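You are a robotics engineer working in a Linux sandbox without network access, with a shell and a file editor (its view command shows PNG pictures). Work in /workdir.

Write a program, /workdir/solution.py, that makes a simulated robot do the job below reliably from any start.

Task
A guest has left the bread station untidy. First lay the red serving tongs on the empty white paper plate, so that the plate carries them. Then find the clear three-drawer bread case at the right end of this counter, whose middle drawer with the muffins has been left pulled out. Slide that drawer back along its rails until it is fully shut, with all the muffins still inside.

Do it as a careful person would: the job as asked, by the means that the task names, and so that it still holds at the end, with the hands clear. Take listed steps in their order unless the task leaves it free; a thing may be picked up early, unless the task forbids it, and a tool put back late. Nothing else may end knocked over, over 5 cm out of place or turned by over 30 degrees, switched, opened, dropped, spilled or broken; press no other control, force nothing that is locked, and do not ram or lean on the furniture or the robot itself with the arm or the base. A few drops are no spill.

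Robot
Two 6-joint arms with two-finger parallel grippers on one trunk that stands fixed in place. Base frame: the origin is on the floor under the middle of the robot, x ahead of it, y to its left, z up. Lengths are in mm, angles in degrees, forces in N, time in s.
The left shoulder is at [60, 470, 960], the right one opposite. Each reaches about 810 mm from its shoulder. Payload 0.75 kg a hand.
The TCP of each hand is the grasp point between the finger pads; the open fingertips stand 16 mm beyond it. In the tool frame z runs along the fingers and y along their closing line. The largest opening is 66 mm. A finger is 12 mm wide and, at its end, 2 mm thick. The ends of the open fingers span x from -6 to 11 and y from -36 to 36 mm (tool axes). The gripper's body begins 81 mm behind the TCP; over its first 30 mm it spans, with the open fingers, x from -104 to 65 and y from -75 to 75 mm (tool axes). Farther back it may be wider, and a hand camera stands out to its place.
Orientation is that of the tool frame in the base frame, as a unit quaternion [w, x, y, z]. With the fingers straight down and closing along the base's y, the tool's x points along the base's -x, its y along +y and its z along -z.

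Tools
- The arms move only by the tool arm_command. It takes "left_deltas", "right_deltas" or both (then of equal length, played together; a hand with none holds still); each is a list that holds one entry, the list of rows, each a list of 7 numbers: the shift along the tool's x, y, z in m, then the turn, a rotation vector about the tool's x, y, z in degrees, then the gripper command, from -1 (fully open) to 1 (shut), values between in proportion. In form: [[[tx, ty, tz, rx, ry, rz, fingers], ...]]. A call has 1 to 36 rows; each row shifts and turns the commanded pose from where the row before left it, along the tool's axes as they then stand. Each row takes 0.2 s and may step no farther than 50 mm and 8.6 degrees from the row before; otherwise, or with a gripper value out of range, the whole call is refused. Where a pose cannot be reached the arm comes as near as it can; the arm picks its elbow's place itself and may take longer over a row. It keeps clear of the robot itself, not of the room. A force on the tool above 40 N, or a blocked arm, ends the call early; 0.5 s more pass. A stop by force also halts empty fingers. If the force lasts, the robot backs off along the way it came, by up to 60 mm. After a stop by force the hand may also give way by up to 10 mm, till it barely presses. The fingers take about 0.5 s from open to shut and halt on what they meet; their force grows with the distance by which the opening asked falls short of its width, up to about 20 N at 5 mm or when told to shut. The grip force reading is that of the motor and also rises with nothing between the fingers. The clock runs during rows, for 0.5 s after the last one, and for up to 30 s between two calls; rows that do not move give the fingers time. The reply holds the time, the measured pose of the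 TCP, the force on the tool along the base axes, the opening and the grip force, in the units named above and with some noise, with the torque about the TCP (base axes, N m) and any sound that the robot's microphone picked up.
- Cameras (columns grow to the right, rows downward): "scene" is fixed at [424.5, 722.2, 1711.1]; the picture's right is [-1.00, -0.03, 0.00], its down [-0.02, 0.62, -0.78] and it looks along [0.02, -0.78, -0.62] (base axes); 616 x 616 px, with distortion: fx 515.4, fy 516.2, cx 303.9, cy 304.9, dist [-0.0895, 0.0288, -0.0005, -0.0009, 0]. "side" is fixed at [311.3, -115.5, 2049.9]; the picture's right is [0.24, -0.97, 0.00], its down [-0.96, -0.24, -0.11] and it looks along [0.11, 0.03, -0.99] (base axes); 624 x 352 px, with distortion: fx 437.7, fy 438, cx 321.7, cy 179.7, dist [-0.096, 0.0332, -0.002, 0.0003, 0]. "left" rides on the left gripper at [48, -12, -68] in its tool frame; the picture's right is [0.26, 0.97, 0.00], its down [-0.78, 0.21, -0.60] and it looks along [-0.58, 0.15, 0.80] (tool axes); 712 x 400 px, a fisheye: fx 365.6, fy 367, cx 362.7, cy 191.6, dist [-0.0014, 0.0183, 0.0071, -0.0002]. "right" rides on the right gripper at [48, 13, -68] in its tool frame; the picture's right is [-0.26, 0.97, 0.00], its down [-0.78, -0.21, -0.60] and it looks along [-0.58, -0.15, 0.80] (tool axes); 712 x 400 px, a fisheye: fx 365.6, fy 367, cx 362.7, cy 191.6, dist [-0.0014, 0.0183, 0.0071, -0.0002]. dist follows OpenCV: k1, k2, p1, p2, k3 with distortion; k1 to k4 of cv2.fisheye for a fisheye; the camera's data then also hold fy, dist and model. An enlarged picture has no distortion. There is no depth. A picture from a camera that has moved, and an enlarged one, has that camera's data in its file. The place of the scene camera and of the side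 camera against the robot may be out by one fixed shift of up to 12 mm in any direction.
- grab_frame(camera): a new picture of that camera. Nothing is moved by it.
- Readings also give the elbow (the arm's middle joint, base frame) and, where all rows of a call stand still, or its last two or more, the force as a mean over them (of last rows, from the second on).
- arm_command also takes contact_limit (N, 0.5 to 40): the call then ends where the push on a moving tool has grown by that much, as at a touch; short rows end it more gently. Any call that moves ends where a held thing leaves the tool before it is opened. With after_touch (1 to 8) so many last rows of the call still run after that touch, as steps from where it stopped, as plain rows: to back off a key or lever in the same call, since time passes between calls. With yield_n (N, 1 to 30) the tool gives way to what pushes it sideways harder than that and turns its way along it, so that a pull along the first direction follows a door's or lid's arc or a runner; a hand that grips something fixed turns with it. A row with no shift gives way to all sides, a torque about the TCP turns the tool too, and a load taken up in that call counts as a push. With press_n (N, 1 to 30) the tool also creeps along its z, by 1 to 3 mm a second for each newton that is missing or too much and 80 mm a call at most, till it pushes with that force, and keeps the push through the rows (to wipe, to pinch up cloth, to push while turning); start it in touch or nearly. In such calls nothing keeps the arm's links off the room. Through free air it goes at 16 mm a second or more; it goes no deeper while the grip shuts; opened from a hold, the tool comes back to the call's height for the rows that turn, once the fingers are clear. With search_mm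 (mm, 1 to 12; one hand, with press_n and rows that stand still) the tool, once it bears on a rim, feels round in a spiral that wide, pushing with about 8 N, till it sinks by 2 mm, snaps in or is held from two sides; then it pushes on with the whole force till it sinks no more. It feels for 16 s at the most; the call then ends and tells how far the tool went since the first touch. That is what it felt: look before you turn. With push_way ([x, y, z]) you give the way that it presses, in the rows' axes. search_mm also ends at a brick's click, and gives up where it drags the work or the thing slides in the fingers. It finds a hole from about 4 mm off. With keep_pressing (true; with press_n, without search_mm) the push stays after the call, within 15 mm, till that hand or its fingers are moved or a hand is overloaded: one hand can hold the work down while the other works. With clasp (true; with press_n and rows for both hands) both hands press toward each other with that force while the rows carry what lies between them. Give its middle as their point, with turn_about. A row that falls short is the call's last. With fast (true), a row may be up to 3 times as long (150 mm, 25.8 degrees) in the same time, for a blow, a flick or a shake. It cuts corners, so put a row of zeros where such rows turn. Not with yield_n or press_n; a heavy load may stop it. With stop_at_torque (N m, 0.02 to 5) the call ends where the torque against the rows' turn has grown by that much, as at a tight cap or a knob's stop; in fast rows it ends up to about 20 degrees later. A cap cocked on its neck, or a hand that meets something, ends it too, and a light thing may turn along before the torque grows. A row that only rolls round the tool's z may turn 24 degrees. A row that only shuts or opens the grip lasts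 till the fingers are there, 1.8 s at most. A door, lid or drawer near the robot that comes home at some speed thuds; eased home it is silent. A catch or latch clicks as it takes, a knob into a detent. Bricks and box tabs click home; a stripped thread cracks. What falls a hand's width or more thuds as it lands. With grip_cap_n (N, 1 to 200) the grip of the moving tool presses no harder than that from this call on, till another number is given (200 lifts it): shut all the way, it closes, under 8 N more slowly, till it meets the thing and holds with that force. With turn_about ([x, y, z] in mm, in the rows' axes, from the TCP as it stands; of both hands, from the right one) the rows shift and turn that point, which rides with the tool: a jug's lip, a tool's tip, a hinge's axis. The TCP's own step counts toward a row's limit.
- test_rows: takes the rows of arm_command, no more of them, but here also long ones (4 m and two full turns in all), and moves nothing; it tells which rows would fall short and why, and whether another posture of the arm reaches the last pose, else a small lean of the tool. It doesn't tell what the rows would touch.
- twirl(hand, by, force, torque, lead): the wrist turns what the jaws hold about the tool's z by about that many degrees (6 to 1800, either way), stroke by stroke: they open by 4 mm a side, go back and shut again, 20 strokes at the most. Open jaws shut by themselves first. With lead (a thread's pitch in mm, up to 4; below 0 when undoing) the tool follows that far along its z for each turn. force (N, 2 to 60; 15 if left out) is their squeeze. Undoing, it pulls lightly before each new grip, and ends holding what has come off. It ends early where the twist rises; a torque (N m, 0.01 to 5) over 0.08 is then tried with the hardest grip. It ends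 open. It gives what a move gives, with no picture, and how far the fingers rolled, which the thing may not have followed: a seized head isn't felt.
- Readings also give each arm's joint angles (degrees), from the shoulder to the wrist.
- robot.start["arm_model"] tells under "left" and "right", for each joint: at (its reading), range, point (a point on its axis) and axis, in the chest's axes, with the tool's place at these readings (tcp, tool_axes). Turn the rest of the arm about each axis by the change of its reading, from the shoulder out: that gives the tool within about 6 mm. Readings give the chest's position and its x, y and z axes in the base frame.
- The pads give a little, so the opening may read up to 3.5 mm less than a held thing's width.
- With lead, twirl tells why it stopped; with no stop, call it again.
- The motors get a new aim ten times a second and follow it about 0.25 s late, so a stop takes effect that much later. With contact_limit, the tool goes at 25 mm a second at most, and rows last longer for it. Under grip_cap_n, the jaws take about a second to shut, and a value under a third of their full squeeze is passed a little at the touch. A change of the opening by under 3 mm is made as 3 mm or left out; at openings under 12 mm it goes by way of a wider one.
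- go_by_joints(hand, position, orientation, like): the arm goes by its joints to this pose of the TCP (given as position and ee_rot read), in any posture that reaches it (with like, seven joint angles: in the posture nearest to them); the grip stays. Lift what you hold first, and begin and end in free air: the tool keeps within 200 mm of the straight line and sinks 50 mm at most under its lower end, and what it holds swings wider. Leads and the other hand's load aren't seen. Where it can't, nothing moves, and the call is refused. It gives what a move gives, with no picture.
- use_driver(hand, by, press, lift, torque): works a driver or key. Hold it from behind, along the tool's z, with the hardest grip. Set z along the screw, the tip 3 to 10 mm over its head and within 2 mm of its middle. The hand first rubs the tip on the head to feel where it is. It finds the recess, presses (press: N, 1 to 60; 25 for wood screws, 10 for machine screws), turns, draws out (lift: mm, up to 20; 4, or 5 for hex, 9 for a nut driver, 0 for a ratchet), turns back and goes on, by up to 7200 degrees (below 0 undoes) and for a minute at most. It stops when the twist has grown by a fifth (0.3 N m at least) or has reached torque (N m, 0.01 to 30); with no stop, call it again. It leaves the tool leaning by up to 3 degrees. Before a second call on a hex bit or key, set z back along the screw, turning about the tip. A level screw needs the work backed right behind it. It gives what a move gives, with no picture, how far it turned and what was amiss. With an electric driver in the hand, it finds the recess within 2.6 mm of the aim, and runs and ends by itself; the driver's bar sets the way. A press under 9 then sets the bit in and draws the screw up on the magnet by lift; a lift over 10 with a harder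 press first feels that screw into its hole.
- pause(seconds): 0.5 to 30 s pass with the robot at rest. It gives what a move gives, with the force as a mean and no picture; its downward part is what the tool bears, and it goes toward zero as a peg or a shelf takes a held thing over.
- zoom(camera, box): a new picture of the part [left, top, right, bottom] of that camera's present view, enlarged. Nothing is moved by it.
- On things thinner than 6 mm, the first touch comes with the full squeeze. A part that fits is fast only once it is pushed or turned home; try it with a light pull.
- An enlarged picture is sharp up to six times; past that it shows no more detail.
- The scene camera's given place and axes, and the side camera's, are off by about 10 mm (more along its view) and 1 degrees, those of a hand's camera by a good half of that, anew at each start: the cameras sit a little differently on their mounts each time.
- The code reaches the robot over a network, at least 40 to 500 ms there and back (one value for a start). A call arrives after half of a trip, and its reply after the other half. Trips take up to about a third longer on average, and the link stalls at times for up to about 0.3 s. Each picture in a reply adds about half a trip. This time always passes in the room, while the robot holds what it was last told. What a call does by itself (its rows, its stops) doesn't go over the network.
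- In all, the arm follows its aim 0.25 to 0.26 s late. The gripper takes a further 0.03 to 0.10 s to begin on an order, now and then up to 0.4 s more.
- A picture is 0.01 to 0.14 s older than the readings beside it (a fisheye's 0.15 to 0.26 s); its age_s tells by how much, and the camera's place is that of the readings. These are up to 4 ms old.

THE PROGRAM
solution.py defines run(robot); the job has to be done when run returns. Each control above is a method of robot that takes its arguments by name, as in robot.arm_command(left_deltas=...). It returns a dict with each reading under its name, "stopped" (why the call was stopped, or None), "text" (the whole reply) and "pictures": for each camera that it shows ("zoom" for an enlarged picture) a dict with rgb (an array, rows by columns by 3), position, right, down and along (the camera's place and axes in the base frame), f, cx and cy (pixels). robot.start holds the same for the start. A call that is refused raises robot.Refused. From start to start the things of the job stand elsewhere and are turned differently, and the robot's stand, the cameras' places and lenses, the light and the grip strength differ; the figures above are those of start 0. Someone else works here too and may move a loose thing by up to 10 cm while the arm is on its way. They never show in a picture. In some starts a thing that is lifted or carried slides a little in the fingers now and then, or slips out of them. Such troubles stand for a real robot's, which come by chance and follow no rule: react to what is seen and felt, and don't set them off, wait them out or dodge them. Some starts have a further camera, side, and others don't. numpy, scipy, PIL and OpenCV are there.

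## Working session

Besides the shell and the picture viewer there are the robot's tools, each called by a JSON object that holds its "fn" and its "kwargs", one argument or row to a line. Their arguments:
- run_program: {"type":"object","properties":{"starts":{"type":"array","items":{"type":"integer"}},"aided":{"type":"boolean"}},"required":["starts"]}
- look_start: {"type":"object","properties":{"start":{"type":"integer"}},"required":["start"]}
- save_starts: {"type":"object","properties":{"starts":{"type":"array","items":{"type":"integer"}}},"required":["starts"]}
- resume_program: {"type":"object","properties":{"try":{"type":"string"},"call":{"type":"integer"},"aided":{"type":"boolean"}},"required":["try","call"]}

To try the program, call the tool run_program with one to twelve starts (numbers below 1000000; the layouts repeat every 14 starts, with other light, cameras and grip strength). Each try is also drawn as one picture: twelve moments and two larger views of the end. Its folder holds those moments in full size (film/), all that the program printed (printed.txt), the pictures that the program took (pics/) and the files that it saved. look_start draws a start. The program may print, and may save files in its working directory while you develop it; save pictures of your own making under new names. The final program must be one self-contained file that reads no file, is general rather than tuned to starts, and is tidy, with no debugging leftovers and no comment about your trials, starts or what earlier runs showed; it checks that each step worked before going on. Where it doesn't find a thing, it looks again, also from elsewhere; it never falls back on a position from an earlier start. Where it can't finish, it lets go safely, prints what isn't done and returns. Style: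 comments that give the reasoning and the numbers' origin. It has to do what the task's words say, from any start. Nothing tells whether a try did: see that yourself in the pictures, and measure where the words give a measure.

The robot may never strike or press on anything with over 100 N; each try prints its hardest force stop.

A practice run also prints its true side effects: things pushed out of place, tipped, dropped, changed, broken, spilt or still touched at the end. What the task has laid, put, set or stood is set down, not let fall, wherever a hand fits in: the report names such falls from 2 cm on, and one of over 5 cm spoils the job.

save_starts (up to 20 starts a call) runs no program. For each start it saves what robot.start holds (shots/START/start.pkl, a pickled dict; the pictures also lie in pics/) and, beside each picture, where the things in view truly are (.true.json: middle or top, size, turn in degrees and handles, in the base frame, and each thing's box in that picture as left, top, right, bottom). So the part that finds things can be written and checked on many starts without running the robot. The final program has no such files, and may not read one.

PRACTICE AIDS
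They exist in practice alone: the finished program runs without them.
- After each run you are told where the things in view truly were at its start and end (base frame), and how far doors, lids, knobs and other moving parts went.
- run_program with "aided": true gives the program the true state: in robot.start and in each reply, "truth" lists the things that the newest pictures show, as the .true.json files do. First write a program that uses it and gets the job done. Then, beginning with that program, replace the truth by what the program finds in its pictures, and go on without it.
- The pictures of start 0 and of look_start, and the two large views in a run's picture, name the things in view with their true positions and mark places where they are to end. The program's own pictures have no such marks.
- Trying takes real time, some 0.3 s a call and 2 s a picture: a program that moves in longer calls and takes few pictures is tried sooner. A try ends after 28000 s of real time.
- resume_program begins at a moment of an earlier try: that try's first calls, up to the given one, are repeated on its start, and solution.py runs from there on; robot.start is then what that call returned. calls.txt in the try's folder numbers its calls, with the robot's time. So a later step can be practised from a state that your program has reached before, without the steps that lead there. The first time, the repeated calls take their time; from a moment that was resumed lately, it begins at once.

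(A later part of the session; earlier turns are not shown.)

{"fn": "run_program", "kwargs": {
  "starts": [2002,2003,2004,2005,2006,2007,2008,2009,2010,2011,2012,2013]
}}

```text
start 2002: the program ran to its end; ended at 190 s after 114 calls; force stops 0; side effects: none; picture: runs/030_start2002/film.png
truly, at the start (base frame, mm): roll tongs middle [520.0, 246.0, 880.0], turned -165.0 degrees; paper plate middle [516.0, -1.0, 873.0], turned -91.0 degrees; muffin drawer middle [600.0, -353.0, 1096.0], slid to 150.0 (shut 0.0, open 230.0); muffin middle [548.0, -491.0, 1104.0], turned -13.0 degrees; muffin middle [551.0, -397.0, 1104.0], turned 11.0 degrees; muffin middle [552.0, -306.0, 1104.0], turned 176.0 degrees; muffin middle [636.0, -492.0, 1104.0], turned -116.0 degrees; muffin middle [639.0, -399.0, 1104.0], turned 85.0 degrees; muffin middle [553.0, -215.0, 1104.0], turned 133.0 degrees; muffin middle [640.0, -309.0, 1104.0], turned 72.0 degrees; bagel middle [708.0, -474.0, 1273.0]; muffin middle [641.0, -216.0, 1104.0], turned 47.0 degrees; muffin middle [726.0, -493.0, 1104.0], turned -87.0 degrees; muffin middle [727.0, -401.0, 1104.0], turned 95.0 degrees; bagel middle [709.0, -356.0, 1273.0]
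truly, at the end (base frame, mm): roll tongs middle [500.0, 15.0, 897.0], turned 114.0 degrees; paper plate middle [508.0, -3.0, 873.0], turned -87.0 degrees; muffin drawer middle [750.0, -356.0, 1096.0], slid to -0.0 (shut 0.0, open 230.0)
truly, parts that move: muffin drawer slides from 0 (shut) to 230 (open) mm: 150 at the start, -0 to 150 on the way, -0 at the end; bagel toaster browning dial turns from 0 (shut) to 250 (open) degrees: 100 at the start, 100 to 100 on the way, 100 at the end; bagel toaster cancel button slides from 0 (shut) to 2 (open) mm: -0 at the start, -0 to -0 on the way, -0 at the end; bagel toaster lever slides from 0 (shut) to 76 (open) mm: -0 at the start, -0 to -0 on the way, -0 at the end; bread toaster browning dial turns from 0 (shut) to 250 (open) degrees: 100 at the start, 100 to 100 on the way, 100 at the end; bread toaster lever slides from 0 (shut) to 76 (open) mm: -0 at the start, -0 to -0 on the way, -0 at the end; bread toaster cancel button slides from 0 (shut) to 2 (open) mm: -0 at the start, -0 to -0 on the way, -0 at the end; bagel drawer slides from 0 (shut) to 230 (open) mm: -0 at the start, -0 to -0 on the way, -0 at the end
Done: the tongs lie on the plate and the drawer is shut.

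start 2003: the program ran to its end; ended at 225 s after 123 calls; force stops 0; side effects: none; picture: runs/030_start2003/film.png
truly, at the start (base frame, mm): roll tongs middle [520.0, 225.0, 880.0], turned 24.0 degrees; paper plate middle [498.0, 19.0, 873.0], turned -86.0 degrees; muffin drawer middle [609.0, -325.0, 1096.0], slid to 150.0 (shut 0.0, open 230.0); muffin middle [569.0, -467.0, 1104.0], turned -9.0 degrees; muffin middle [564.0, -373.0, 1104.0], turned 16.0 degrees; muffin middle [557.0, -282.0, 1104.0], turned -180.0 degrees; muffin middle [657.0, -461.0, 1104.0], turned -111.0 degrees; muffin middle [652.0, -368.0, 1104.0], turned 90.0 degrees; muffin middle [552.0, -191.0, 1104.0], turned 137.0 degrees; muffin middle [646.0, -278.0, 1104.0], turned 76.0 degrees; bread toaster browning dial middle [658.0, 529.0, 903.0], turned to 100.0 degrees (shut 0.0, open 250.0); bagel middle [727.0, -437.0, 1273.0]; muffin middle [640.0, -185.0, 1104.0], turned 51.0 degrees; muffin middle [746.0, -455.0, 1104.0], turned -82.0 degrees
truly, at the end (base frame, mm): roll tongs middle [521.0, 7.0, 897.0], turned -70.0 degrees; paper plate middle [503.0, 18.0, 873.0], turned -83.0 degrees; muffin drawer middle [759.0, -316.0, 1096.0], slid to -0.0 (shut 0.0, open 230.0)
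truly, parts that move: muffin drawer slides from 0 (shut) to 230 (open) mm: 150 at the start, -0 to 150 on the way, -0 at the end; bread toaster browning dial turns from 0 (shut) to 250 (open) degrees: 100 at the start, 100 to 100 on the way, 100 at the end; bagel toaster browning dial turns from 0 (shut) to 250 (open) degrees: 100 at the start, 100 to 100 on the way, 100 at the end; bagel toaster cancel button slides from 0 (shut) to 2 (open) mm: -0 at the start, -0 to -0 on the way, -0 at the end; bagel toaster lever slides from 0 (shut) to 76 (open) mm: -0 at the start, -0 to -0 on the way, -0 at the end; bread toaster lever slides from 0 (shut) to 76 (open) mm: -0 at the start, -0 to -0 on the way, -0 at the end; bread cupboard door turns from 0 (shut) to 100 (open) degrees: 0 at the start, 0 to 0 on the way, 0 at the end; bread toaster cancel button slides from 0 (shut) to 2 (open) mm: -0 at the start, -0 to -0 on the way, -0 at the end
Done: the tongs lie on the plate and the drawer is shut.

start 2004: the program ran to its end; ended at 169 s after 101 calls; force stops 0; side effects: none; picture: runs/030_start2004/film.png
truly, at the start (base frame, mm): roll tongs middle [591.0, 187.0, 880.0], turned 174.0 degrees; paper plate middle [564.0, 3.0, 873.0], turned -91.0 degrees; muffin drawer middle [648.0, -348.0, 1096.0], slid to 150.0 (shut 0.0, open 230.0); muffin middle [597.0, -487.0, 1104.0], turned -13.0 degrees; muffin middle [600.0, -393.0, 1104.0], turned 11.0 degrees; muffin middle [600.0, -301.0, 1104.0], turned 176.0 degrees; muffin middle [685.0, -488.0, 1104.0], turned -116.0 degrees; muffin middle [687.0, -395.0, 1104.0], turned 85.0 degrees; muffin middle [601.0, -210.0, 1104.0], turned 133.0 degrees; muffin middle [688.0, -304.0,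 1104.0], turned 72.0 degrees
truly, at the end (base frame, mm): roll tongs middle [541.0, -5.0, 894.0], turned 130.0 degrees; paper plate middle [564.0, 3.0, 873.0], turned -91.0 degrees; muffin drawer middle [798.0, -351.0, 1096.0], slid to -0.0 (shut 0.0, open 230.0)
truly, parts that move: muffin drawer slides from 0 (shut) to 230 (open) mm: 150 at the start, -0 to 150 on the way, -0 at the end; bagel toaster browning dial turns from 0 (shut) to 250 (open) degrees: 100 at the start, 100 to 100 on the way, 100 at the end; bagel toaster cancel button slides from 0 (shut) to 2 (open) mm: -0 at the start, -0 to -0 on the way, -0 at the end; bagel toaster lever slides from 0 (shut) to 76 (open) mm: -0 at the start, -0 to -0 on the way, -0 at the end; bread toaster browning dial turns from 0 (shut) to 250 (open) degrees: 100 at the start, 100 to 100 on the way, 100 at the end; bread toaster cancel button slides from 0 (shut) to 2 (open) mm: -0 at the start, -0 to -0 on the way, -0 at the end; bread toaster lever slides from 0 (shut) to 76 (open) mm: -0 at the start, -0 to -0 on the way, -0 at the end; bread cupboard door turns from 0 (shut) to 100 (open) degrees: 0 at the start, 0 to 0 on the way, 0 at the end
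Done: the tongs lie on the plate and the drawer is shut.

start 2005: the program ran to its end; ended at 171 s after 102 calls; force stops 0; side effects: none; picture: runs/030_start2005/film.png
truly, at the start (base frame, mm): roll tongs middle [453.0, 281.0, 878.0], turned -36.0 degrees; paper plate middle [460.0, -46.0, 873.0], turned -90.0 degrees; muffin drawer middle [549.0, -396.0, 1096.0], slid to 150.0 (shut 0.0, open 230.0); muffin middle [501.0, -441.0, 1104.0], turned 12.0 degrees; muffin middle [499.0, -535.0, 1104.0], turned -12.0 degrees; muffin middle [500.0, -350.0, 1104.0], turned 176.0 degrees; muffin middle [589.0, -442.0, 1104.0], turned 86.0 degrees; muffin middle [500.0, -259.0, 1104.0], turned 134.0 degrees; muffin middle [587.0, -535.0, 1104.0], turned -115.0 degrees; muffin middle [588.0, -352.0, 1104.0], turned 73.0 degrees; muffin middle [588.0, -259.0, 1104.0], turned 48.0 degrees; bagel middle [659.0, -516.0, 1273.0]; muffin middle [676.0, -443.0, 1104.0], turned 96.0 degrees; bagel middle [658.0, -398.0, 1273.0]; muffin middle [676.0, -534.0, 1104.0], turned -86.0 degrees; muffin middle [677.0, -350.0, 1104.0], turned 97.0 degrees
truly, at the end (base frame, mm): roll tongs middle [484.0, -46.0, 894.0], turned -70.0 degrees; paper plate middle [468.0, -45.0, 873.0], turned -86.0 degrees; muffin drawer middle [699.0, -397.0, 1096.0], slid to -0.0 (shut 0.0, open 230.0)
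truly, parts that move: muffin drawer slides from 0 (shut) to 230 (open) mm: 150 at the start, -0 to 150 on the way, -0 at the end; bread toaster browning dial turns from 0 (shut) to 250 (open) degrees: 100 at the start, 100 to 100 on the way, 100 at the end; bagel toaster browning dial turns from 0 (shut) to 250 (open) degrees: 100 at the start, 100 to 100 on the way, 100 at the end; bread toaster lever slides from 0 (shut) to 76 (open) mm: -0 at the start, -0 to -0 on the way, -0 at the end; bread toaster cancel button slides from 0 (shut) to 2 (open) mm: -0 at the start, -0 to -0 on the way, -0 at the end; bagel toaster cancel button slides from 0 (shut) to 2 (open) mm: -0 at the start, -0 to -0 on the way, -0 at the end; bagel toaster lever slides from 0 (shut) to 76 (open) mm: -0 at the start, -0 to -0 on the way, -0 at the end; bagel drawer slides from 0 (shut) to 230 (open) mm: -0 at the start, -0 to -0 on the way, -0 at the end
Done: the tongs lie on the plate and the drawer is shut.

start 2006: the program ran to its end; ended at 255 s after 124 calls; force stops 0; side effects: none; picture: runs/030_start2006/film.png
truly, at the start (base frame, mm): roll tongs middle [506.0, 266.0, 880.0], turned -108.0 degrees; paper plate middle [481.0, -13.0, 873.0], turned -92.0 degrees; muffin drawer middle [557.0, -367.0, 1096.0], slid to 150.0 (shut 0.0, open 230.0); muffin middle [502.0, -504.0, 1104.0], turned -14.0 degrees; muffin middle [507.0, -410.0, 1104.0], turned 10.0 degrees; muffin middle [509.0, -319.0, 1104.0], turned 174.0 degrees; muffin middle [590.0, -507.0, 1104.0], turned -117.0 degrees; muffin middle [594.0, -414.0, 1104.0], turned 84.0 degrees; muffin middle [513.0, -228.0, 1104.0], turned 131.0 degrees; muffin middle [597.0, -324.0, 1104.0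], turned 71.0 degrees; bagel middle [662.0, -490.0, 1273.0]; muffin middle [679.0, -509.0, 1104.0], turned -88.0 degrees; muffin middle [601.0, -231.0, 1104.0], turned 46.0 degrees; muffin middle [682.0, -418.0, 1104.0], turned 94.0 degrees; bagel middle [665.0, -372.0, 1273.0]; muffin middle [687.0, -326.0, 1104.0], turned 95.0 degrees
truly, at the end (base frame, mm): roll tongs middle [463.0, 8.0, 893.0], turned 111.0 degrees; paper plate middle [482.0, -15.0, 873.0], turned -93.0 degrees; muffin drawer middle [707.0, -373.0, 1096.0], slid to -0.0 (shut 0.0, open 230.0)
truly, parts that move: muffin drawer slides from 0 (shut) to 230 (open) mm: 150 at the start, -0 to 150 on the way, -0 at the end; bread toaster browning dial turns from 0 (shut) to 250 (open) degrees: 100 at the start, 100 to 100 on the way, 100 at the end; bread toaster cancel button slides from 0 (shut) to 2 (open) mm: -0 at the start, -0 to -0 on the way, -0 at the end; bagel toaster browning dial turns from 0 (shut) to 250 (open) degrees: 100 at the start, 100 to 100 on the way, 100 at the end; bread toaster lever slides from 0 (shut) to 76 (open) mm: -0 at the start, -0 to -0 on the way, -0 at the end; bagel toaster lever slides from 0 (shut) to 76 (open) mm: -0 at the start, -0 to -0 on the way, -0 at the end; bagel toaster cancel button slides from 0 (shut) to 2 (open) mm: -0 at the start, -0 to -0 on the way, -0 at the end; bagel drawer slides from 0 (shut) to 230 (open) mm: -0 at the start, -0 to -0 on the way, -0 at the end
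Trying again: the tongs call for another grip.
Done: the tongs lie on the plate and the drawer is shut.

start 2007: the program ran to its end; ended at 246 s after 121 calls; force stops 0; side effects: none; picture: runs/030_start2007/film.png
truly, at the start (base frame, mm): roll tongs middle [487.0, 247.0, 880.0], turned 64.0 degrees; paper plate middle [522.0, -40.0, 873.0], turned -87.0 degrees; muffin drawer middle [628.0, -386.0, 1096.0], slid to 150.0 (shut 0.0, open 230.0); muffin middle [582.0, -433.0, 1104.0], turned 15.0 degrees; muffin middle [585.0, -527.0, 1104.0], turned -10.0 degrees; muffin middle [577.0, -342.0, 1104.0], turned 179.0 degrees; muffin middle [573.0, -251.0, 1104.0], turned 136.0 degrees; muffin middle [670.0, -430.0, 1104.0], turned 89.0 degrees; muffin middle [673.0, -523.0, 1104.0], turned -112.0 degrees; muffin middle [665.0, -339.0, 1104.0], turned 75.0 degrees; muffin middle [661.0, -246.0, 1104.0], turned 50.0 degrees
truly, at the end (base frame, mm): roll tongs middle [493.0, -14.0, 891.0], turned 121.0 degrees; paper plate middle [523.0, -44.0, 873.0], turned -87.0 degrees; muffin drawer middle [778.0, -379.0, 1096.0], slid to -0.0 (shut 0.0, open 230.0)
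truly, parts that move: muffin drawer slides from 0 (shut) to 230 (open) mm: 150 at the start, -0 to 150 on the way, -0 at the end; bread toaster browning dial turns from 0 (shut) to 250 (open) degrees: 100 at the start, 100 to 100 on the way, 100 at the end; bread toaster cancel button slides from 0 (shut) to 2 (open) mm: -0 at the start, -0 to -0 on the way, -0 at the end; bagel toaster browning dial turns from 0 (shut) to 250 (open) degrees: 100 at the start, 100 to 100 on the way, 100 at the end; bread toaster lever slides from 0 (shut) to 76 (open) mm: -0 at the start, -0 to -0 on the way, -0 at the end; bagel toaster lever slides from 0 (shut) to 76 (open) mm: -0 at the start, -0 to -0 on the way, -0 at the end; bagel toaster cancel button slides from 0 (shut) to 2 (open) mm: -0 at the start, -0 to -0 on the way, -0 at the end; bagel drawer slides from 0 (shut) to 230 (open) mm: -0 at the start, -0 to -0 on the way, -0 at the end
Done: the tongs lie on the plate and the drawer is shut.

start 2008: the program ran to its end; ended at 191 s after 107 calls; force stops 0; side effects: none; picture: runs/030_start2008/film.png
truly, at the start (base frame, mm): roll tongs middle [505.0, 322.0, 880.0], turned 40.0 degrees; paper plate middle [490.0, 22.0, 873.0], turned -84.0 degrees; muffin drawer middle [616.0, -317.0, 1096.0], slid to 150.0 (shut 0.0, open 230.0); muffin middle [582.0, -460.0, 1104.0], turned -6.0 degrees; muffin middle [573.0, -367.0, 1104.0], turned 18.0 degrees; muffin middle [562.0, -276.0, 1104.0], turned -177.0 degrees; muffin middle [669.0, -451.0, 1104.0], turned -109.0 degrees; muffin middle [660.0, -358.0, 1104.0], turned 92.0 degrees; muffin middle [553.0, -186.0, 1104.0], turned 140.0 degrees; muffin middle [650.0, -268.0, 1104.0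], turned 79.0 degrees; bread toaster browning dial middle [628.0, 539.0, 903.0], turned to 100.0 degrees (shut 0.0, open 250.0); bread toaster cancel button middle [625.0, 599.0, 903.0], slid to -0.0 (shut 0.0, open 2.0)
truly, at the end (base frame, mm): roll tongs middle [509.0, 3.0, 897.0], turned -88.0 degrees; paper plate middle [492.0, 21.0, 873.0], turned -85.0 degrees; muffin drawer middle [765.0, -301.0, 1096.0], slid to -0.0 (shut 0.0, open 230.0)
truly, parts that move: muffin drawer slides from 0 (shut) to 230 (open) mm: 150 at the start, -0 to 150 on the way, -0 at the end; bread toaster browning dial turns from 0 (shut) to 250 (open) degrees: 100 at the start, 100 to 100 on the way, 100 at the end; bread toaster cancel button slides from 0 (shut) to 2 (open) mm: -0 at the start, -0 to -0 on the way, -0 at the end; bagel toaster browning dial turns from 0 (shut) to 250 (open) degrees: 100 at the start, 100 to 100 on the way, 100 at the end; bagel toaster lever slides from 0 (shut) to 76 (open) mm: -0 at the start, -0 to -0 on the way, -0 at the end; bread toaster lever slides from 0 (shut) to 76 (open) mm: -0 at the start, -0 to -0 on the way, -0 at the end; bagel toaster cancel button slides from 0 (shut) to 2 (open) mm: -0 at the start, -0 to -0 on the way, -0 at the end; bagel drawer slides from 0 (shut) to 230 (open) mm: -0 at the start, -0 to -0 on the way, -0 at the end
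Done: the tongs lie on the plate and the drawer is shut.

start 2009: the program ran to its end; ended at 88 s after 57 calls; force stops 1, the hardest at 40 N; side effects: muffin drawer is still touched; picture: runs/030_start2009/film.png
truly, at the start (base frame, mm): roll tongs middle [512.0, -4.0, 880.0], turned 174.0 degrees; paper plate middle [492.0, -200.0, 873.0], turned -95.0 degrees; muffin drawer middle [553.0, -556.0, 1096.0], slid to 150.0 (shut 0.0, open 230.0); muffin middle [508.0, -506.0, 1104.0], turned 172.0 degrees; muffin middle [515.0, -415.0, 1104.0], turned 129.0 degrees; muffin middle [501.0, -597.0, 1104.0], turned 8.0 degrees; muffin middle [493.0, -691.0, 1104.0], turned -17.0 degrees; muffin middle [595.0, -515.0, 1104.0], turned 68.0 degrees; muffin middle [603.0, -422.0, 1104.0], turned 43.0 degrees; muffin middle [589.0, -605.0, 1104.0], turned 82.0 degrees; muffin middle [580.0, -698.0, 1104.0], turned -119.0 degrees; muffin middle [685.0, -520.0, 1104.0], turned 92.0 degrees; bagel middle [661.0, -566.0, 1273.0]; bagel middle [674.0, -445.0, 1273.0]; muffin middle [691.0, -429.0, 1104.0], turned 156.0 degrees; muffin middle [676.0, -613.0, 1104.0], turned 92.0 degrees
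truly, at the end (base frame, mm): roll tongs middle [480.0, -227.0, 893.0], turned -128.0 degrees; paper plate middle [493.0, -201.0, 873.0], turned -94.0 degrees; muffin drawer middle [530.0, -554.0, 1096.0], slid to 172.6 (shut 0.0, open 230.0); muffin middle [493.0, -414.0, 1104.0], turned 129.0 degrees; bread server holder middle [657.0, -264.0, 960.0], turned -95.0 degrees; muffin middle [581.0, -420.0, 1104.0], turned 43.0 degrees; bread server middle [677.0, -265.0, 1005.0], turned -5.0 degrees; muffin middle [485.0, -504.0, 1104.0], turned 172.0 degrees; muffin middle [573.0, -513.0, 1104.0], turned 68.0 degrees; muffin middle [669.0, -427.0, 1104.0], turned 156.0 degrees; bread slice middle [705.0, -444.0, 967.0]; bread slice middle [705.0, -444.0, 954.0]; bread slice middle [705.0, -444.0, 941.0]; bread slice middle [705.0, -444.0, 928.0]; bread slice middle [705.0, -444.0, 915.0]; bread slice middle [705.0, -444.0, 902.0]
truly, parts that move: muffin drawer slides from 0 (shut) to 230 (open) mm: 150 at the start, 150 to 172.6 on the way, 172.6 at the end; bagel toaster browning dial turns from 0 (shut) to 250 (open) degrees: 100 at the start, 100 to 100 on the way, 100 at the end; bagel toaster cancel button slides from 0 (shut) to 2 (open) mm: -0 at the start, -0 to -0 on the way, -0 at the end; bagel toaster lever slides from 0 (shut) to 76 (open) mm: -0 at the start, -0 to -0 on the way, -0 at the end; bread toaster browning dial turns from 0 (shut) to 250 (open) degrees: 100 at the start, 100 to 100 on the way, 100 at the end; bread toaster cancel button slides from 0 (shut) to 2 (open) mm: -0 at the start, -0 to -0 on the way, -0 at the end; bread toaster lever slides from 0 (shut) to 76 (open) mm: -0 at the start, -0 to -0 on the way, -0 at the end;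 bread cupboard door turns from 0 (shut) to 100 (open) degrees: 0 at the start, 0 to 0 on the way, 0 at the end
Not done: the tongs aren't on the plate and the drawer isn't shut, because the right arm was stopped in row 7 (right hand): the force on the tool passed its limit at 40 N (the readings are from after the stop); the commanded pose is now the measured one.

start 2010: the program ran to its end; ended at 184 s after 109 calls; force stops 0; side effects: none; picture: runs/030_start2010/film.png
truly, at the start (base frame, mm): roll tongs middle [502.0, 188.0, 880.0], turned 153.0 degrees; paper plate middle [488.0, -26.0, 873.0], turned -90.0 degrees; muffin drawer middle [576.0, -376.0, 1096.0], slid to 150.0 (shut 0.0, open 230.0); muffin middle [526.0, -515.0, 1104.0], turned -13.0 degrees; muffin middle [528.0, -421.0, 1104.0], turned 12.0 degrees; muffin middle [527.0, -330.0, 1104.0], turned 176.0 degrees; muffin middle [614.0, -516.0, 1104.0], turned -115.0 degrees; muffin middle [615.0, -422.0, 1104.0], turned 86.0 degrees; muffin middle [528.0, -239.0, 1104.0], turned 133.0 degrees; muffin middle [615.0, -332.0, 1104.0], turned 72.0 degrees; muffin middle [616.0, -239.0, 1104.0], turned 47.0 degrees; bagel middle [685.0, -496.0, 1273.0]; muffin middle [703.0, -515.0, 1104.0], turned -86.0 degrees; muffin middle [703.0, -424.0, 1104.0], turned 96.0 degrees; bagel middle [685.0, -378.0, 1273.0]; muffin middle [705.0, -331.0, 1104.0], turned 97.0 degrees
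truly, at the end (base frame, mm): roll tongs middle [472.0, -11.0, 897.0], turned 107.0 degrees; paper plate middle [482.0, -28.0, 873.0], turned -88.0 degrees; muffin drawer middle [726.0, -378.0, 1096.0], slid to -0.0 (shut 0.0, open 230.0)
truly, parts that move: muffin drawer slides from 0 (shut) to 230 (open) mm: 150 at the start, -0 to 150 on the way, -0 at the end; bagel toaster cancel button slides from 0 (shut) to 2 (open) mm: -0 at the start, -0 to -0 on the way, -0 at the end; bagel toaster browning dial turns from 0 (shut) to 250 (open) degrees: 100 at the start, 100 to 100 on the way, 100 at the end; bagel toaster lever slides from 0 (shut) to 76 (open) mm: -0 at the start, -0 to -0 on the way, -0 at the end; bread toaster browning dial turns from 0 (shut) to 250 (open) degrees: 100 at the start, 100 to 100 on the way, 100 at the end; bread toaster lever slides from 0 (shut) to 76 (open) mm: -0 at the start, -0 to -0 on the way, -0 at the end; bread toaster cancel button slides from 0 (shut) to 2 (open) mm: -0 at the start, -0 to -0 on the way, -0 at the end; bread cupboard door turns from 0 (shut) to 100 (open) degrees: 0 at the start, 0 to 0 on the way, 0 at the end
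Done: the tongs lie on the plate and the drawer is shut.

start 2011: the program ran to its end; ended at 178 s after 106 calls; force stops 0; side effects: none; picture: runs/030_start2011/film.png
truly, at the start (base frame, mm): roll tongs middle [493.0, 308.0, 880.0], turned -38.0 degrees; paper plate middle [482.0, 29.0, 873.0], turned -90.0 degrees; muffin drawer middle [570.0, -322.0, 1096.0], slid to 150.0 (shut 0.0, open 230.0); muffin middle [520.0, -460.0, 1104.0], turned -13.0 degrees; muffin middle [522.0, -366.0, 1104.0], turned 12.0 degrees; muffin middle [521.0, -275.0, 1104.0], turned 176.0 degrees; muffin middle [608.0, -461.0, 1104.0], turned -115.0 degrees; muffin middle [609.0, -368.0, 1104.0], turned 86.0 degrees; muffin middle [522.0, -184.0, 1104.0], turned 133.0 degrees; muffin middle [609.0, -277.0, 1104.0], turned 73.0 degrees; bagel middle [680.0, -441.0, 1273.0]; muffin middle [697.0, -460.0, 1104.0], turned -86.0 degrees; muffin middle [697.0, -369.0, 1104.0], turned 96.0 degrees; bagel middle [679.0, -324.0, 1273.0]; muffin middle [610.0, -184.0, 1104.0], turned 47.0 degrees; muffin middle [698.0, -276.0, 1104.0], turned 97.0 degrees
truly, at the end (base frame, mm): roll tongs middle [505.0, 12.0, 897.0], turned -72.0 degrees; paper plate middle [482.0, 29.0, 873.0], turned -90.0 degrees; muffin drawer middle [720.0, -323.0, 1096.0], slid to 0.3 (shut 0.0, open 230.0)
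truly, parts that move: muffin drawer slides from 0 (shut) to 230 (open) mm: 150 at the start, 0.3 to 150 on the way, 0.3 at the end; bagel toaster browning dial turns from 0 (shut) to 250 (open) degrees: 100 at the start, 100 to 100 on the way, 100 at the end; bread toaster browning dial turns from 0 (shut) to 250 (open) degrees: 100 at the start, 100 to 100 on the way, 100 at the end; bagel toaster lever slides from 0 (shut) to 76 (open) mm: -0 at the start, -0 to -0 on the way, -0 at the end; bread toaster lever slides from 0 (shut) to 76 (open) mm: -0 at the start, -0 to -0 on the way, -0 at the end; bagel toaster cancel button slides from 0 (shut) to 2 (open) mm: -0 at the start, -0 to -0 on the way, -0 at the end; bread toaster cancel button slides from 0 (shut) to 2 (open) mm: -0 at the start, -0 to -0 on the way, -0 at the end; bagel drawer slides from 0 (shut) to 230 (open) mm: -0 at the start, -0 to -0 on the way, -0 at the end
Done: the tongs lie on the plate and the drawer is shut.

start 2012: the program ran to its end; ended at 194 s after 108 calls; force stops 0; side effects: none; picture: runs/030_start2012/film.png
truly, at the start (base frame, mm): roll tongs middle [503.0, 183.0, 880.0], turned 132.0 degrees; paper plate middle [491.0, -73.0, 873.0], turned -96.0 degrees; muffin drawer middle [546.0, -430.0, 1096.0], slid to 150.0 (shut 0.0, open 230.0); muffin middle [494.0, -470.0, 1104.0], turned 6.0 degrees; muffin middle [483.0, -563.0, 1104.0], turned -18.0 degrees; muffin middle [502.0, -379.0, 1104.0], turned 171.0 degrees; muffin middle [511.0, -289.0, 1104.0], turned 128.0 degrees; muffin middle [581.0, -480.0, 1104.0], turned 81.0 degrees; muffin middle [571.0, -572.0, 1104.0], turned -120.0 degrees; muffin middle [590.0, -389.0, 1104.0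], turned 67.0 degrees; muffin middle [599.0, -297.0, 1104.0], turned 42.0 degrees; muffin middle [669.0, -489.0, 1104.0], turned 91.0 degrees; bagel middle [644.0, -560.0, 1273.0]; bagel middle [654.0, -442.0, 1273.0]; muffin middle [660.0, -580.0, 1104.0], turned -91.0 degrees; muffin middle [678.0, -397.0, 1104.0], turned 91.0 degrees
truly, at the end (base frame, mm): roll tongs middle [465.0, -51.0, 893.0], turned 120.0 degrees; paper plate middle [492.0, -73.0, 873.0], turned -96.0 degrees; muffin drawer middle [695.0, -445.0, 1096.0], slid to -0.0 (shut 0.0, open 230.0)
truly, parts that move: muffin drawer slides from 0 (shut) to 230 (open) mm: 150 at the start, -0 to 150 on the way, -0 at the end; bagel toaster browning dial turns from 0 (shut) to 250 (open) degrees: 100 at the start, 100 to 100 on the way, 100 at the end; bread toaster browning dial turns from 0 (shut) to 250 (open) degrees: 100 at the start, 100 to 100 on the way, 100 at the end; bagel toaster lever slides from 0 (shut) to 76 (open) mm: -0 at the start, -0 to -0 on the way, -0 at the end; bagel toaster cancel button slides from 0 (shut) to 2 (open) mm: -0 at the start, -0 to -0 on the way, -0 at the end; bread toaster cancel button slides from 0 (shut) to 2 (open) mm: -0 at the start, -0 to -0 on the way, -0 at the end; bread toaster lever slides from 0 (shut) to 76 (open) mm: -0 at the start, -0 to -0 on the way, -0 at the end; bagel drawer slides from 0 (shut) to 230 (open) mm: -0 at the start, -0 to -0 on the way, -0 at the end
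Done: the tongs lie on the plate and the drawer is shut.

start 2013: the program ran to its end; ended at 262 s after 136 calls; force stops 0; side effects: none; picture: runs/030_start2013/film.png
truly, at the start (base frame, mm): roll tongs middle [450.0, 283.0, 880.0], turned 57.0 degrees; paper plate middle [473.0, 38.0, 873.0], turned -86.0 degrees; muffin drawer middle [585.0, -306.0, 1096.0], slid to 150.0 (shut 0.0, open 230.0); muffin middle [544.0, -447.0, 1104.0], turned -9.0 degrees; muffin middle [540.0, -353.0, 1104.0], turned 16.0 degrees; muffin middle [532.0, -263.0, 1104.0], turned -180.0 degrees; muffin middle [632.0, -442.0, 1104.0], turned -111.0 degrees; muffin middle [627.0, -349.0, 1104.0], turned 90.0 degrees; muffin middle [527.0, -172.0, 1104.0], turned 137.0 degrees; muffin middle [621.0, -258.0, 1104.0], turned 76.0 degrees; bagel middle [702.0, -417.0, 1273.0]; muffin middle [721.0, -435.0, 1104.0], turned -82.0 degrees; bread toaster browning dial middle [632.0, 549.0, 903.0], turned to 100.0 degrees (shut 0.0, open 250.0); muffin middle [715.0, -344.0, 1104.0], turned 100.0 degrees; muffin middle [615.0, -166.0, 1104.0], turned 51.0 degrees; bread toaster cancel button middle [632.0, 609.0, 903.0], slid to -0.0 (shut 0.0, open 2.0)
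truly, at the end (base frame, mm): roll tongs middle [486.0, 14.0, 897.0], turned -103.0 degrees; paper plate middle [471.0, 38.0, 873.0], turned -88.0 degrees; muffin drawer middle [734.0, -296.0, 1096.0], slid to -0.0 (shut 0.0, open 230.0)
truly, parts that move: muffin drawer slides from 0 (shut) to 230 (open) mm: 150 at the start, -0 to 150 on the way, -0 at the end; bread toaster browning dial turns from 0 (shut) to 250 (open) degrees: 100 at the start, 100 to 100 on the way, 100 at the end; bread toaster cancel button slides from 0 (shut) to 2 (open) mm: -0 at the start, -0 to -0 on the way, -0 at the end; bagel toaster cancel button slides from 0 (shut) to 2 (open) mm: -0 at the start, -0 to -0 on the way, -0 at the end; bagel toaster browning dial turns from 0 (shut) to 250 (open) degrees: 100 at the start, 100 to 100 on the way, 100 at the end; bagel toaster lever slides from 0 (shut) to 76 (open) mm: -0 at the start, -0 to -0 on the way, -0 at the end; bread toaster lever slides from 0 (shut) to 76 (open) mm: -0 at the start, -0 to -0 on the way, -0 at the end; bagel drawer slides from 0 (shut) to 230 (open) mm: -0 at the start, -0 to -0 on the way, -0 at the end
Trying again: the tongs call for another grip.
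Done: the tongs lie on the plate and the drawer is shut.
```

```bash
cd /workdir && ls runs/030_start2009 && cat runs/030_start2009/printed.txt && cat runs/030_start2009/calls.txt | tail -30 && wc -l src/*.py
```

```text
calls.txt
film
film.png
pics
printed.txt
solution.py
Not done: the tongs aren't on the plate and the drawer isn't shut, because the right arm was stopped in row 7 (right hand): the force on the tool passed its limit at 40 N (the readings are from after the stop); the commanded pose is now the measured one.
28 52.9 s grab_frame
29 54.9 s arm_command
30 55.0 s grab_frame
31 57.0 s arm_command
32 57.1 s grab_frame
33 59.0 s arm_command
34 59.1 s grab_frame
35 61.1 s arm_command
36 61.2 s grab_frame
37 63.2 s arm_command
38 63.3 s grab_frame
39 65.3 s arm_command
40 65.4 s grab_frame
41 65.7 s grab_frame
42 68.2 s arm_command
43 69.4 s arm_command
44 70.4 s arm_command
45 71.4 s arm_command
46 72.4 s arm_command
47 73.4 s arm_command
48 74.4 s arm_command
49 75.4 s arm_command
50 76.4 s arm_command
51 77.4 s arm_command
52 78.4 s arm_command
53 80.2 s arm_command
54 81.8 s arm_command
55 83.5 s arm_command
56 86.1 s arm_command
57 87.9 s arm_command
   78 src/a_head.py
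  215 src/b_see.py
  155 src/c_tongs.py
   37 src/d_mount.py
   48 src/e_station.py
  291 src/f_plan.py
  109 src/g_arm.py
  347 src/h_job.py
 1280 total
```

```bash
cd /workdir && cat src/a_head.py src/f_plan.py
```

```text
"""Tidy the bread station: lay the tongs on the paper plate, then shut the muffin drawer.

Lengths are in mm, angles in degrees, forces in N; positions are in the base frame.

A fixed camera gives the lay of the counter, but is off by 2 to 4 cm as a whole. The hand camera,
calibrated on the fingertips in its own picture, guides the grasp. Where the tongs then are, by
the arm and by the fixed camera, ties the two together for the way to the plate.

The tongs are squeezed shut at their middle, carried low, and lowered till the plate bears them;
this is repeated from a fresh look till a picture shows them on the plate. Then the right hand's
shut fingertips ease the drawer home till its catch clicks.
"""
import itertools
from collections import namedtuple
from dataclasses import dataclass

import cv2
import numpy as np
from scipy.ndimage import map_coordinates
from scipy.optimize import least_squares
from scipy.spatial.transform import Rotation

UP = np.array([0.0, 0.0, 1.0])

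# Sizes of the station's things, measured in rectified pictures.
COUNTER_Z = 865.0
PLATE_RADIUS = 108.0
PLATE_RIM_Z = COUNTER_Z + 17.0
HOLDER_HALF = 55.0                  # the orange holder behind the plate is square
HOLDER_TOP_Z = COUNTER_Z + 200.0
MUFFIN_Z = COUNTER_Z + 258.0        # where a muffin's cap is widest
MUFFIN_PITCH = (88.0, 92.0)         # between rows (along the rails) and between columns
MUFFIN_RADIUS = 38.0
PANE_AHEAD = 52.0                   # from the front row's middle to the drawer's clear front
HANDLE_Z = COUNTER_Z + 231.0
CASE_DEPTH = 248.0                  # from the counter's edge to the case's front

# The tongs' frame: x runs from the hinge towards the blades, z is up when they lie on their side.
# Its origin is the grip point, near their centre of weight, where they are 42 mm wide and so
# leave 12 mm on either side in the open hand.
HINGE_X, TIPS_X = -110.0, 153.0
TONGS_Z = COUNTER_Z + 15.0          # they rest on the 30 mm high hinge knobs and blades
ON_PLATE_Z = TONGS_Z + 14.0         # across the plate, their arms rest on its rim
TONGS_SPREAD = 7.0                  # each arm swings in by this angle when they are squeezed shut


class Trouble(Exception):
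    """A step can't be finished; the message says what isn't done."""


class Setback(Trouble):
    """A step went wrong in a way that a fresh look and another try may mend."""


def unit(angle):
    """The level unit vector(s) at this heading."""
    a = np.radians(angle)
    return np.stack([np.cos(a), np.sin(a), np.zeros_like(a)], axis=-1)


def heading_of(vector):
    return np.degrees(np.arctan2(vector[..., 1], vector[..., 0]))


def wrap(angle):
    return (angle + 180.0) % 360.0 - 180.0


def apart(a, b):
    """The level distance between places."""
    return np.linalg.norm(np.asarray(a)[..., :2] - np.asarray(b)[..., :2], axis=-1)


def turned(angle):
    """The rotation matrix for a turn about the vertical."""
    return Rotation.from_euler("z", angle, degrees=True).as_matrix()


# ---------------------------------------------------------------------------------------------
# Planning
#
# A pose is (x, y, z, heading, tilt, lean): the fingers point forward along the heading by the tilt
# from straight down, and close across it; planned poses have no lean, so they close level.
# Headings aren't wrapped along a way, so that the wrist turns through the side on which it can.

SHOULDERS = {"left": np.array([60.0, 470.0, 960.0]), "right": np.array([60.0, -470.0, 960.0])}
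UPPER_ARM, FOREARM, WRIST_TO_TCP = 306.0, 300.0, 200.0      # from the arm model's joint points
FINGERS_DOWN = np.array([-1.0, 1.0, -1.0])                  # the tool's axes at no heading or tilt
STRIDE = np.array([1.0, 1.0, 1.0, 3.0, 3.0, 3.0])           # along a way, a degree counts as 3 mm
# With the wrist this far from the shoulder, the elbow's lever has shrunk to 78 mm, and its
# friction of about 3 N m reads as the 40 N at which the arm stops.
WRIST_REACH = 585.0

# Balls (x, y, z, radius) in the tool frame that cover the hand above its fingertips: the fingers,
# the body, the camera, the bracket opposite it and the wrist.
HAND_BALLS = np.array([(0, 34, 0, 14), (0, -34, 0, 14), (0, 40, -45, 26), (0, -40, -45, 26),
                       (0, 45, -100, 38), (0, -45, -100, 38), (40, 0, -88, 30), (-82, 0, -118, 42),
                       (0, 0, -155, 45), (0, 0, -200, 45)], float)

# Tilting the hand lengthens the reach. So do gripping the tongs short of their middle, gripping them
# askew, and laying their middle short of the plate's; these are used only as far as needed.
TILTS = (0.0, 10.0, 20.0, 26.0, 32.0, 37.0)     # from 45 on, the camera would touch the tongs
# (short, skew): 17 mm towards the blades, or 10 degrees, use up 4 of the 20 mm to spare in the hand.
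GRIP_STYLES = ((0, 0), (17, 0), (34, 0), (0, 10), (17, 10), (34, 10), (0, 18), (17, 18))
GOALS_SHORT = (0.0, 10.0, 20.0, 30.0)           # the plate's flat floor is 75 mm in radius

GRIP_ABOVE = 5.0                        # TCP over the tongs' axis: the fingertips end 3 mm above the counter
LOOK_HEIGHTS = (115.0, 70.0, 38.0)      # from 38 mm over the grip, the fingertips clear the tongs
# At this height the tongs are under 5 cm above the plate's rim, and pass over it up to this slope.
CARRY_HEIGHT, CARRY_SLOPE = 60.0, 10.0

# heading is the hand's; flip is 0 with the blades ahead of it and 180 with the hinge.
Grip = namedtuple("Grip", "side heading flip tilt short skew")


def tool_axes(poses):
    """The tool's x, y and z axes, as the columns of a matrix for each pose."""
    turns = Rotation.from_euler("ZYX", poses[..., 3:].reshape(-1, 3) * [1, -1, 1], degrees=True)
    return turns.as_matrix().reshape(poses.shape[:-1] + (3, 3)) * FINGERS_DOWN


def pose_of(place, axes, near):
    """The pose with these tool axes; its angles are those nearest to another pose's."""
    angles = Rotation.from_matrix(axes * FINGERS_DOWN).as_euler("ZYX", degrees=True) * [1, -1, 1]
    return np.concatenate([place, near[3:] + wrap(angles - near[3:])])


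def pose_at(place, heading, tilt):
    poses = np.zeros(np.broadcast_shapes(np.shape(place)[:-1], np.shape(heading)) + (6,))
    poses[..., :3], poses[..., 3], poses[..., 4] = place, heading, tilt
    return poses


def raised(poses, height, back=0.0):
    """The poses lifted by height and drawn back against their heading."""
    poses = np.array(poses, float)
    poses[..., :3] += height * UP - back * unit(poses[..., 3])
    return poses


def above(pose, height):
    """A pose on the way down to a grip; the higher ones stand back, so the camera sees the grip."""
    slope = np.tan(np.radians(pose[..., 4:5] + 15.0))
    return raised(pose, height, max(height - LOOK_HEIGHTS[-1], 0.0) * slope)


def carried(pose, level=TONGS_Z + GRIP_ABOVE + CARRY_HEIGHT):
    """The pose on the level at which the tongs are carried."""
    return raised(pose, level - pose[2])


def bearing(side, place):
    return heading_of(np.asarray(place)[..., :3] - SHOULDERS[side])


def tucked(side, angle):
    """The home pose, swung round the shoulder: high, and short of everything on the counter.

    Sideways it reaches 8 cm farther, which keeps the elbow from the wall beside the robot.
    """
    radius = 240.0 + 80.0 * ramp(np.abs(angle), 25.0, 70.0)
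    return pose_at(SHOULDERS[side] + radius[..., None] * unit(angle) + 197.0 * UP, angle, 0.0)


def holding(grip, places, headings):
    """The poses of a hand with this grip on tongs whose middle is at these places."""
    outward = bearing(grip.side, places)
    return raised(pose_at(places, outward + wrap(headings - outward), grip.tilt), GRIP_ABOVE, grip.short)


def taking(grip, places, headings):
    """The same before the fingers close, which turns the tongs into line with a hand that is askew."""
    poses = holding(grip, places, headings)
    poses[..., 3] += np.clip(bearing(grip.side, poses) - poses[..., 3], -grip.skew, grip.skew)
    return poses


def between(a, b, step):
    """Evenly spaced poses after a, up to b."""
    count = int(np.ceil(max(np.linalg.norm((b - a) * STRIDE) / step, 1)))
    return np.linspace(a, b, count + 1)[1:]


def joints(side, poses):
    """Where the elbow and the wrist are at these poses; the elbow stands over the line to the wrist."""
    wrist = poses[..., :3] - WRIST_TO_TCP * tool_axes(poses)[..., 2]
    span = wrist - SHOULDERS[side]
    length = np.linalg.norm(span, axis=-1, keepdims=True)
    along = (UPPER_ARM ** 2 - FOREARM ** 2 + length ** 2) / (2 * length)
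    rise = np.sqrt(np.maximum(UPPER_ARM ** 2 - along ** 2, 0))
    return SHOULDERS[side] + (along * span + rise * np.cross(span, unit(heading_of(span) + 90))) / length, wrist


def spare_reach(side, poses):
    """How much farther from the shoulder the wrist may go than it is at these poses."""
    return WRIST_REACH - np.linalg.norm(joints(side, poses)[1] - SHOULDERS[side], axis=-1)


def nodded(side, pose, height):
    """The pose lifted by the shoulder alone, with the other joints at rest."""
    span, outward = pose[:3] - SHOULDERS[side], bearing(side, joints(side, pose)[1])
    turn = Rotation.from_rotvec(unit(outward - 90.0) * height / (span @ unit(outward))).as_matrix()
    return pose_of(SHOULDERS[side] + turn @ span, turn @ tool_axes(pose), pose)


def room(side, poses, station, laden=False):
    """The least margin at each pose: to things, to the end of the reach and to the wrist's limits.

    Margins are scaled so that 20 is comfortable for each kind, and 0 is the limit.
    """
    def direction(vectors):
        return vectors / (np.linalg.norm(vectors, axis=-1, keepdims=True) + 1e-9)

    def angle(a, b):
        return np.degrees(np.arccos(np.clip((a * b).sum(axis=-1), -1, 1)))

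    place, axes = poses[..., :3], tool_axes(poses)
    elbow, wrist = joints(side, poses)
    outward, forearm = bearing(side, wrist), direction(wrist - elbow)
    bend, pivot = angle(forearm, axes[..., 2]), direction(np.cross(forearm, axes[..., 2]))
    # The wrist bends to 126 degrees and is awkward when nearly straight; its two rolls end at 175.
    margins = [spare_reach(side, poses), 3 * (bend - 12), 2 * (120 - bend), 110 - angle(pivot, unit(outward + 90)),
               160 - angle(pivot, axes[..., 1]), 150 - np.abs(poses[..., 3] - outward)]

    balls = [place[..., None, :] + HAND_BALLS[:, :3] @ axes.swapaxes(-1, -2),
             wrist[..., None, :] - np.array([[80.0], [160.0], [240.0]]) * forearm[..., None, :]]
    radii = [HAND_BALLS[:, 3], [40.0] * 3]
    if laden:
        # Shut tongs, long enough either way that it doesn't matter which end is ahead.
        balls.append(place[..., None, :] + np.linspace(-140, 150, 9)[:, None] * unit(poses[..., None, 3]))
        radii.append([15.0] * 9)
        # Their weight stays well over the counter, should they slip out.
        margins.append(station.local(place)[..., 0] - 40.0)
    gaps = station.gap(np.concatenate(balls, axis=-2)) - np.concatenate(radii)
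    return np.min(margins + [0.6 * (gaps.min(axis=-1) - 5.0)], axis=0)


def blade_room(places, headings, station):
    """The margin of the blades, once the tongs lie open at these places: they are to lean on nothing."""
    tips = [places + TIPS_X * unit(headings) + BLADE[-1][1] * unit(headings + side) for side in (90.0, -90.0)]
    return station.gap(np.array(tips)).min(axis=0) - 15.0       # they come to lie that far off the plan


def worry(margin):
    """What a margin costs: 1 at the limit, next to nothing from 30 on."""
    return np.exp(-np.maximum(margin, -100.0) / 10.0)


def stand_room(side, poses, station, laden=False):
    """The room at these poses on the counter, and all the way to them from the tucked pose."""
    way = [above(poses, height) for height in (0.0,) + LOOK_HEIGHTS]
    start = tucked(side, bearing(side, way[-1]))
    way += [way[-1] + share * (start - way[-1]) for share in (0.2, 0.4, 0.7)]
    margin = room(side, np.stack(way), station).min(axis=0)
    return np.minimum(margin, room(side, poses, station, True)) if laden else margin


def best_way(side, start, end, station):
    """(room, via) of the best way for the held tongs: straight or bent, turning early or late."""
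    vias = []
    for share in (0.0, 0.35, 0.7):
        on_line = (start + share * (end - start))[:3]
        straight = station.local(on_line)[0]
        for depth in (straight, 75.0, 120.0):
            place = on_line + (depth - straight) * unit(station.heading)
            vias += [pose_at(place, start[3] + turn * (end[3] - start[3]), start[4]) for turn in (share, 0, 1)]
    ways = np.concatenate([np.linspace(start, vias, 9), np.linspace(vias, end, 9)])
    margins = room(side, ways, station, True)
    # Where the tongs were found close to something, that counts only once they could be clear of it.
    gone = np.linalg.norm((ways - start) * STRIDE, axis=-1)
    margins = (margins + max(10.0 - margins[0, 0], 0.0) * ramp(gone, 100.0, 0.0)).min(axis=0)
    detour = np.linalg.norm(np.diff(ways[..., :4], axis=0), axis=-1).sum(axis=0)
    best = np.argmin(worry(margins) + 0.001 * detour)
    return margins[best], vias[best]


@dataclass
class Leg:
    """One arm takes the tongs, carries them and lays them down with their middle at the goal."""
    cost: float
    margin: float
    grip: Grip
    start: np.ndarray
    end: np.ndarray
    goal: np.ndarray

    @property
    def onto_plate(self):
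        return self.goal[2] == ON_PLATE_Z


def grips_on(heading, sides=tuple(SHOULDERS), flips=(0.0, 180.0)):
    """The grips on tongs that lie along this heading."""
    return [Grip(side, heading + flip, flip, tilt, *style)
            for side in sides for flip in flips for tilt in TILTS for style in GRIP_STYLES]


def awkwardness(grip):
    """Among equals, a middling tilt and a straight grip in the middle are best.

    A grip towards the hinge counts twice, as it lets the long end droop.
    """
    tightness = abs(grip.short) / 17.0 * (1.0 if wrap(grip.flip) else 2.0) + grip.skew / 10.0
    return 0.0007 * (grip.tilt - 20.0) ** 2 + 0.3 * tightness + 0.06 * tightness ** 2


def plate_goals(station):
    """(places, the hand's headings, costs) of the ways in which the tongs may lie on the plate."""
    headings, short = (a.ravel() for a in np.meshgrid(np.arange(-180.0, 180.0, 10.0), GOALS_SHORT))
    places = station.places["plate"] - short[:, None] * unit(headings)
    places[:, 2] = ON_PLATE_Z
    return places, headings, (short / 21.0) ** 2


def relay_goals(station):
    """The same for free spots on the counter; their cost is that of a further leg to the plate."""
    depth, along, headings = (a.ravel() for a in np.meshgrid(
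        (75.0, 115.0, 155.0), np.arange(140.0, 420.0, 35.0), np.arange(-180.0, 180.0, 15.0)))
    plate = station.places["plate"]
    places = station.placed(np.stack([depth, station.local(plate)[1] + along, np.full_like(depth, TONGS_Z)], -1))
    # Open, the tongs are up to 75 mm wide; they are to lie 25 mm clear of the plate.
    axis = places + np.linspace(-120, 120, 7)[:, None, None] * unit(headings)
    free = apart(axis, plate).min(axis=0) > PLATE_RADIUS + 60
    places, headings = places[free], headings[free]
    on_plate, turns, extra = plate_goals(station)
    onward = []
    for grip in (grip for grip in grips_on(0.0) if not grip.skew):
        at_plate = stand_room(grip.side, holding(grip, on_plate, turns), station, True)
        at_spots = stand_room(grip.side, holding(grip, places, headings + grip.heading), station)
        # The tongs come to lie a centimetre off the spot; the end counts twice, as it does in a leg.
        onward.append(worry(at_spots - 10.0) + (2 * worry(at_plate) + extra).min() + awkwardness(grip))
    return places, headings, np.min(onward, axis=0)


def best_leg(station, place, grips, goals):
    """The best leg with one of these grips, from tongs at this place to one of these goals."""
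    places, headings, extra = goals
    legs = []
    for grip in grips:
        start, ends = taking(grip, place, grip.heading), holding(grip, places, headings)
        at_start, at_ends = stand_room(grip.side, start, station), stand_room(grip.side, ends, station, True)
        at_rest = blade_room(places, headings + grip.flip, station)
        # Among equals, take the shortest turn and way.
        costs = (worry(at_start) + worry(at_ends) + worry(at_rest) + extra + awkwardness(grip)
                 + 0.0005 * apart(ends, start) + 0.002 * np.abs(ends[:, 3] - start[3]))
        legs += [Leg(costs[i], min(at_start, at_ends[i]), grip, start, ends[i], places[i])
                 for i in np.argsort(costs)[:8]]

    # The way between can only add to the cost, so it is worked out for the cheapest legs alone.
    best = None
    for leg in sorted(legs, key=lambda leg: leg.cost):
        if best and leg.cost >= best.cost:
            break
        margin, _ = best_way(leg.grip.side, carried(leg.start), carried(leg.end), station)
        leg.cost, leg.margin = leg.cost + worry(margin), min(leg.margin, margin)
        if not best or leg.cost < best.cost:
            best = leg
    return best


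def plan_leg(station, place, grips):
    """The next leg: onto the plate, or, where that is too tight, to a free spot for another grip."""
    direct = best_leg(station, place, grips, plate_goals(station))
    if direct.margin >= 5.0:
        return direct
    relay = best_leg(station, place, grips, relay_goals(station))
    return relay if relay.cost + 1.0 < direct.cost else direct      # handling them twice is a risk too
```

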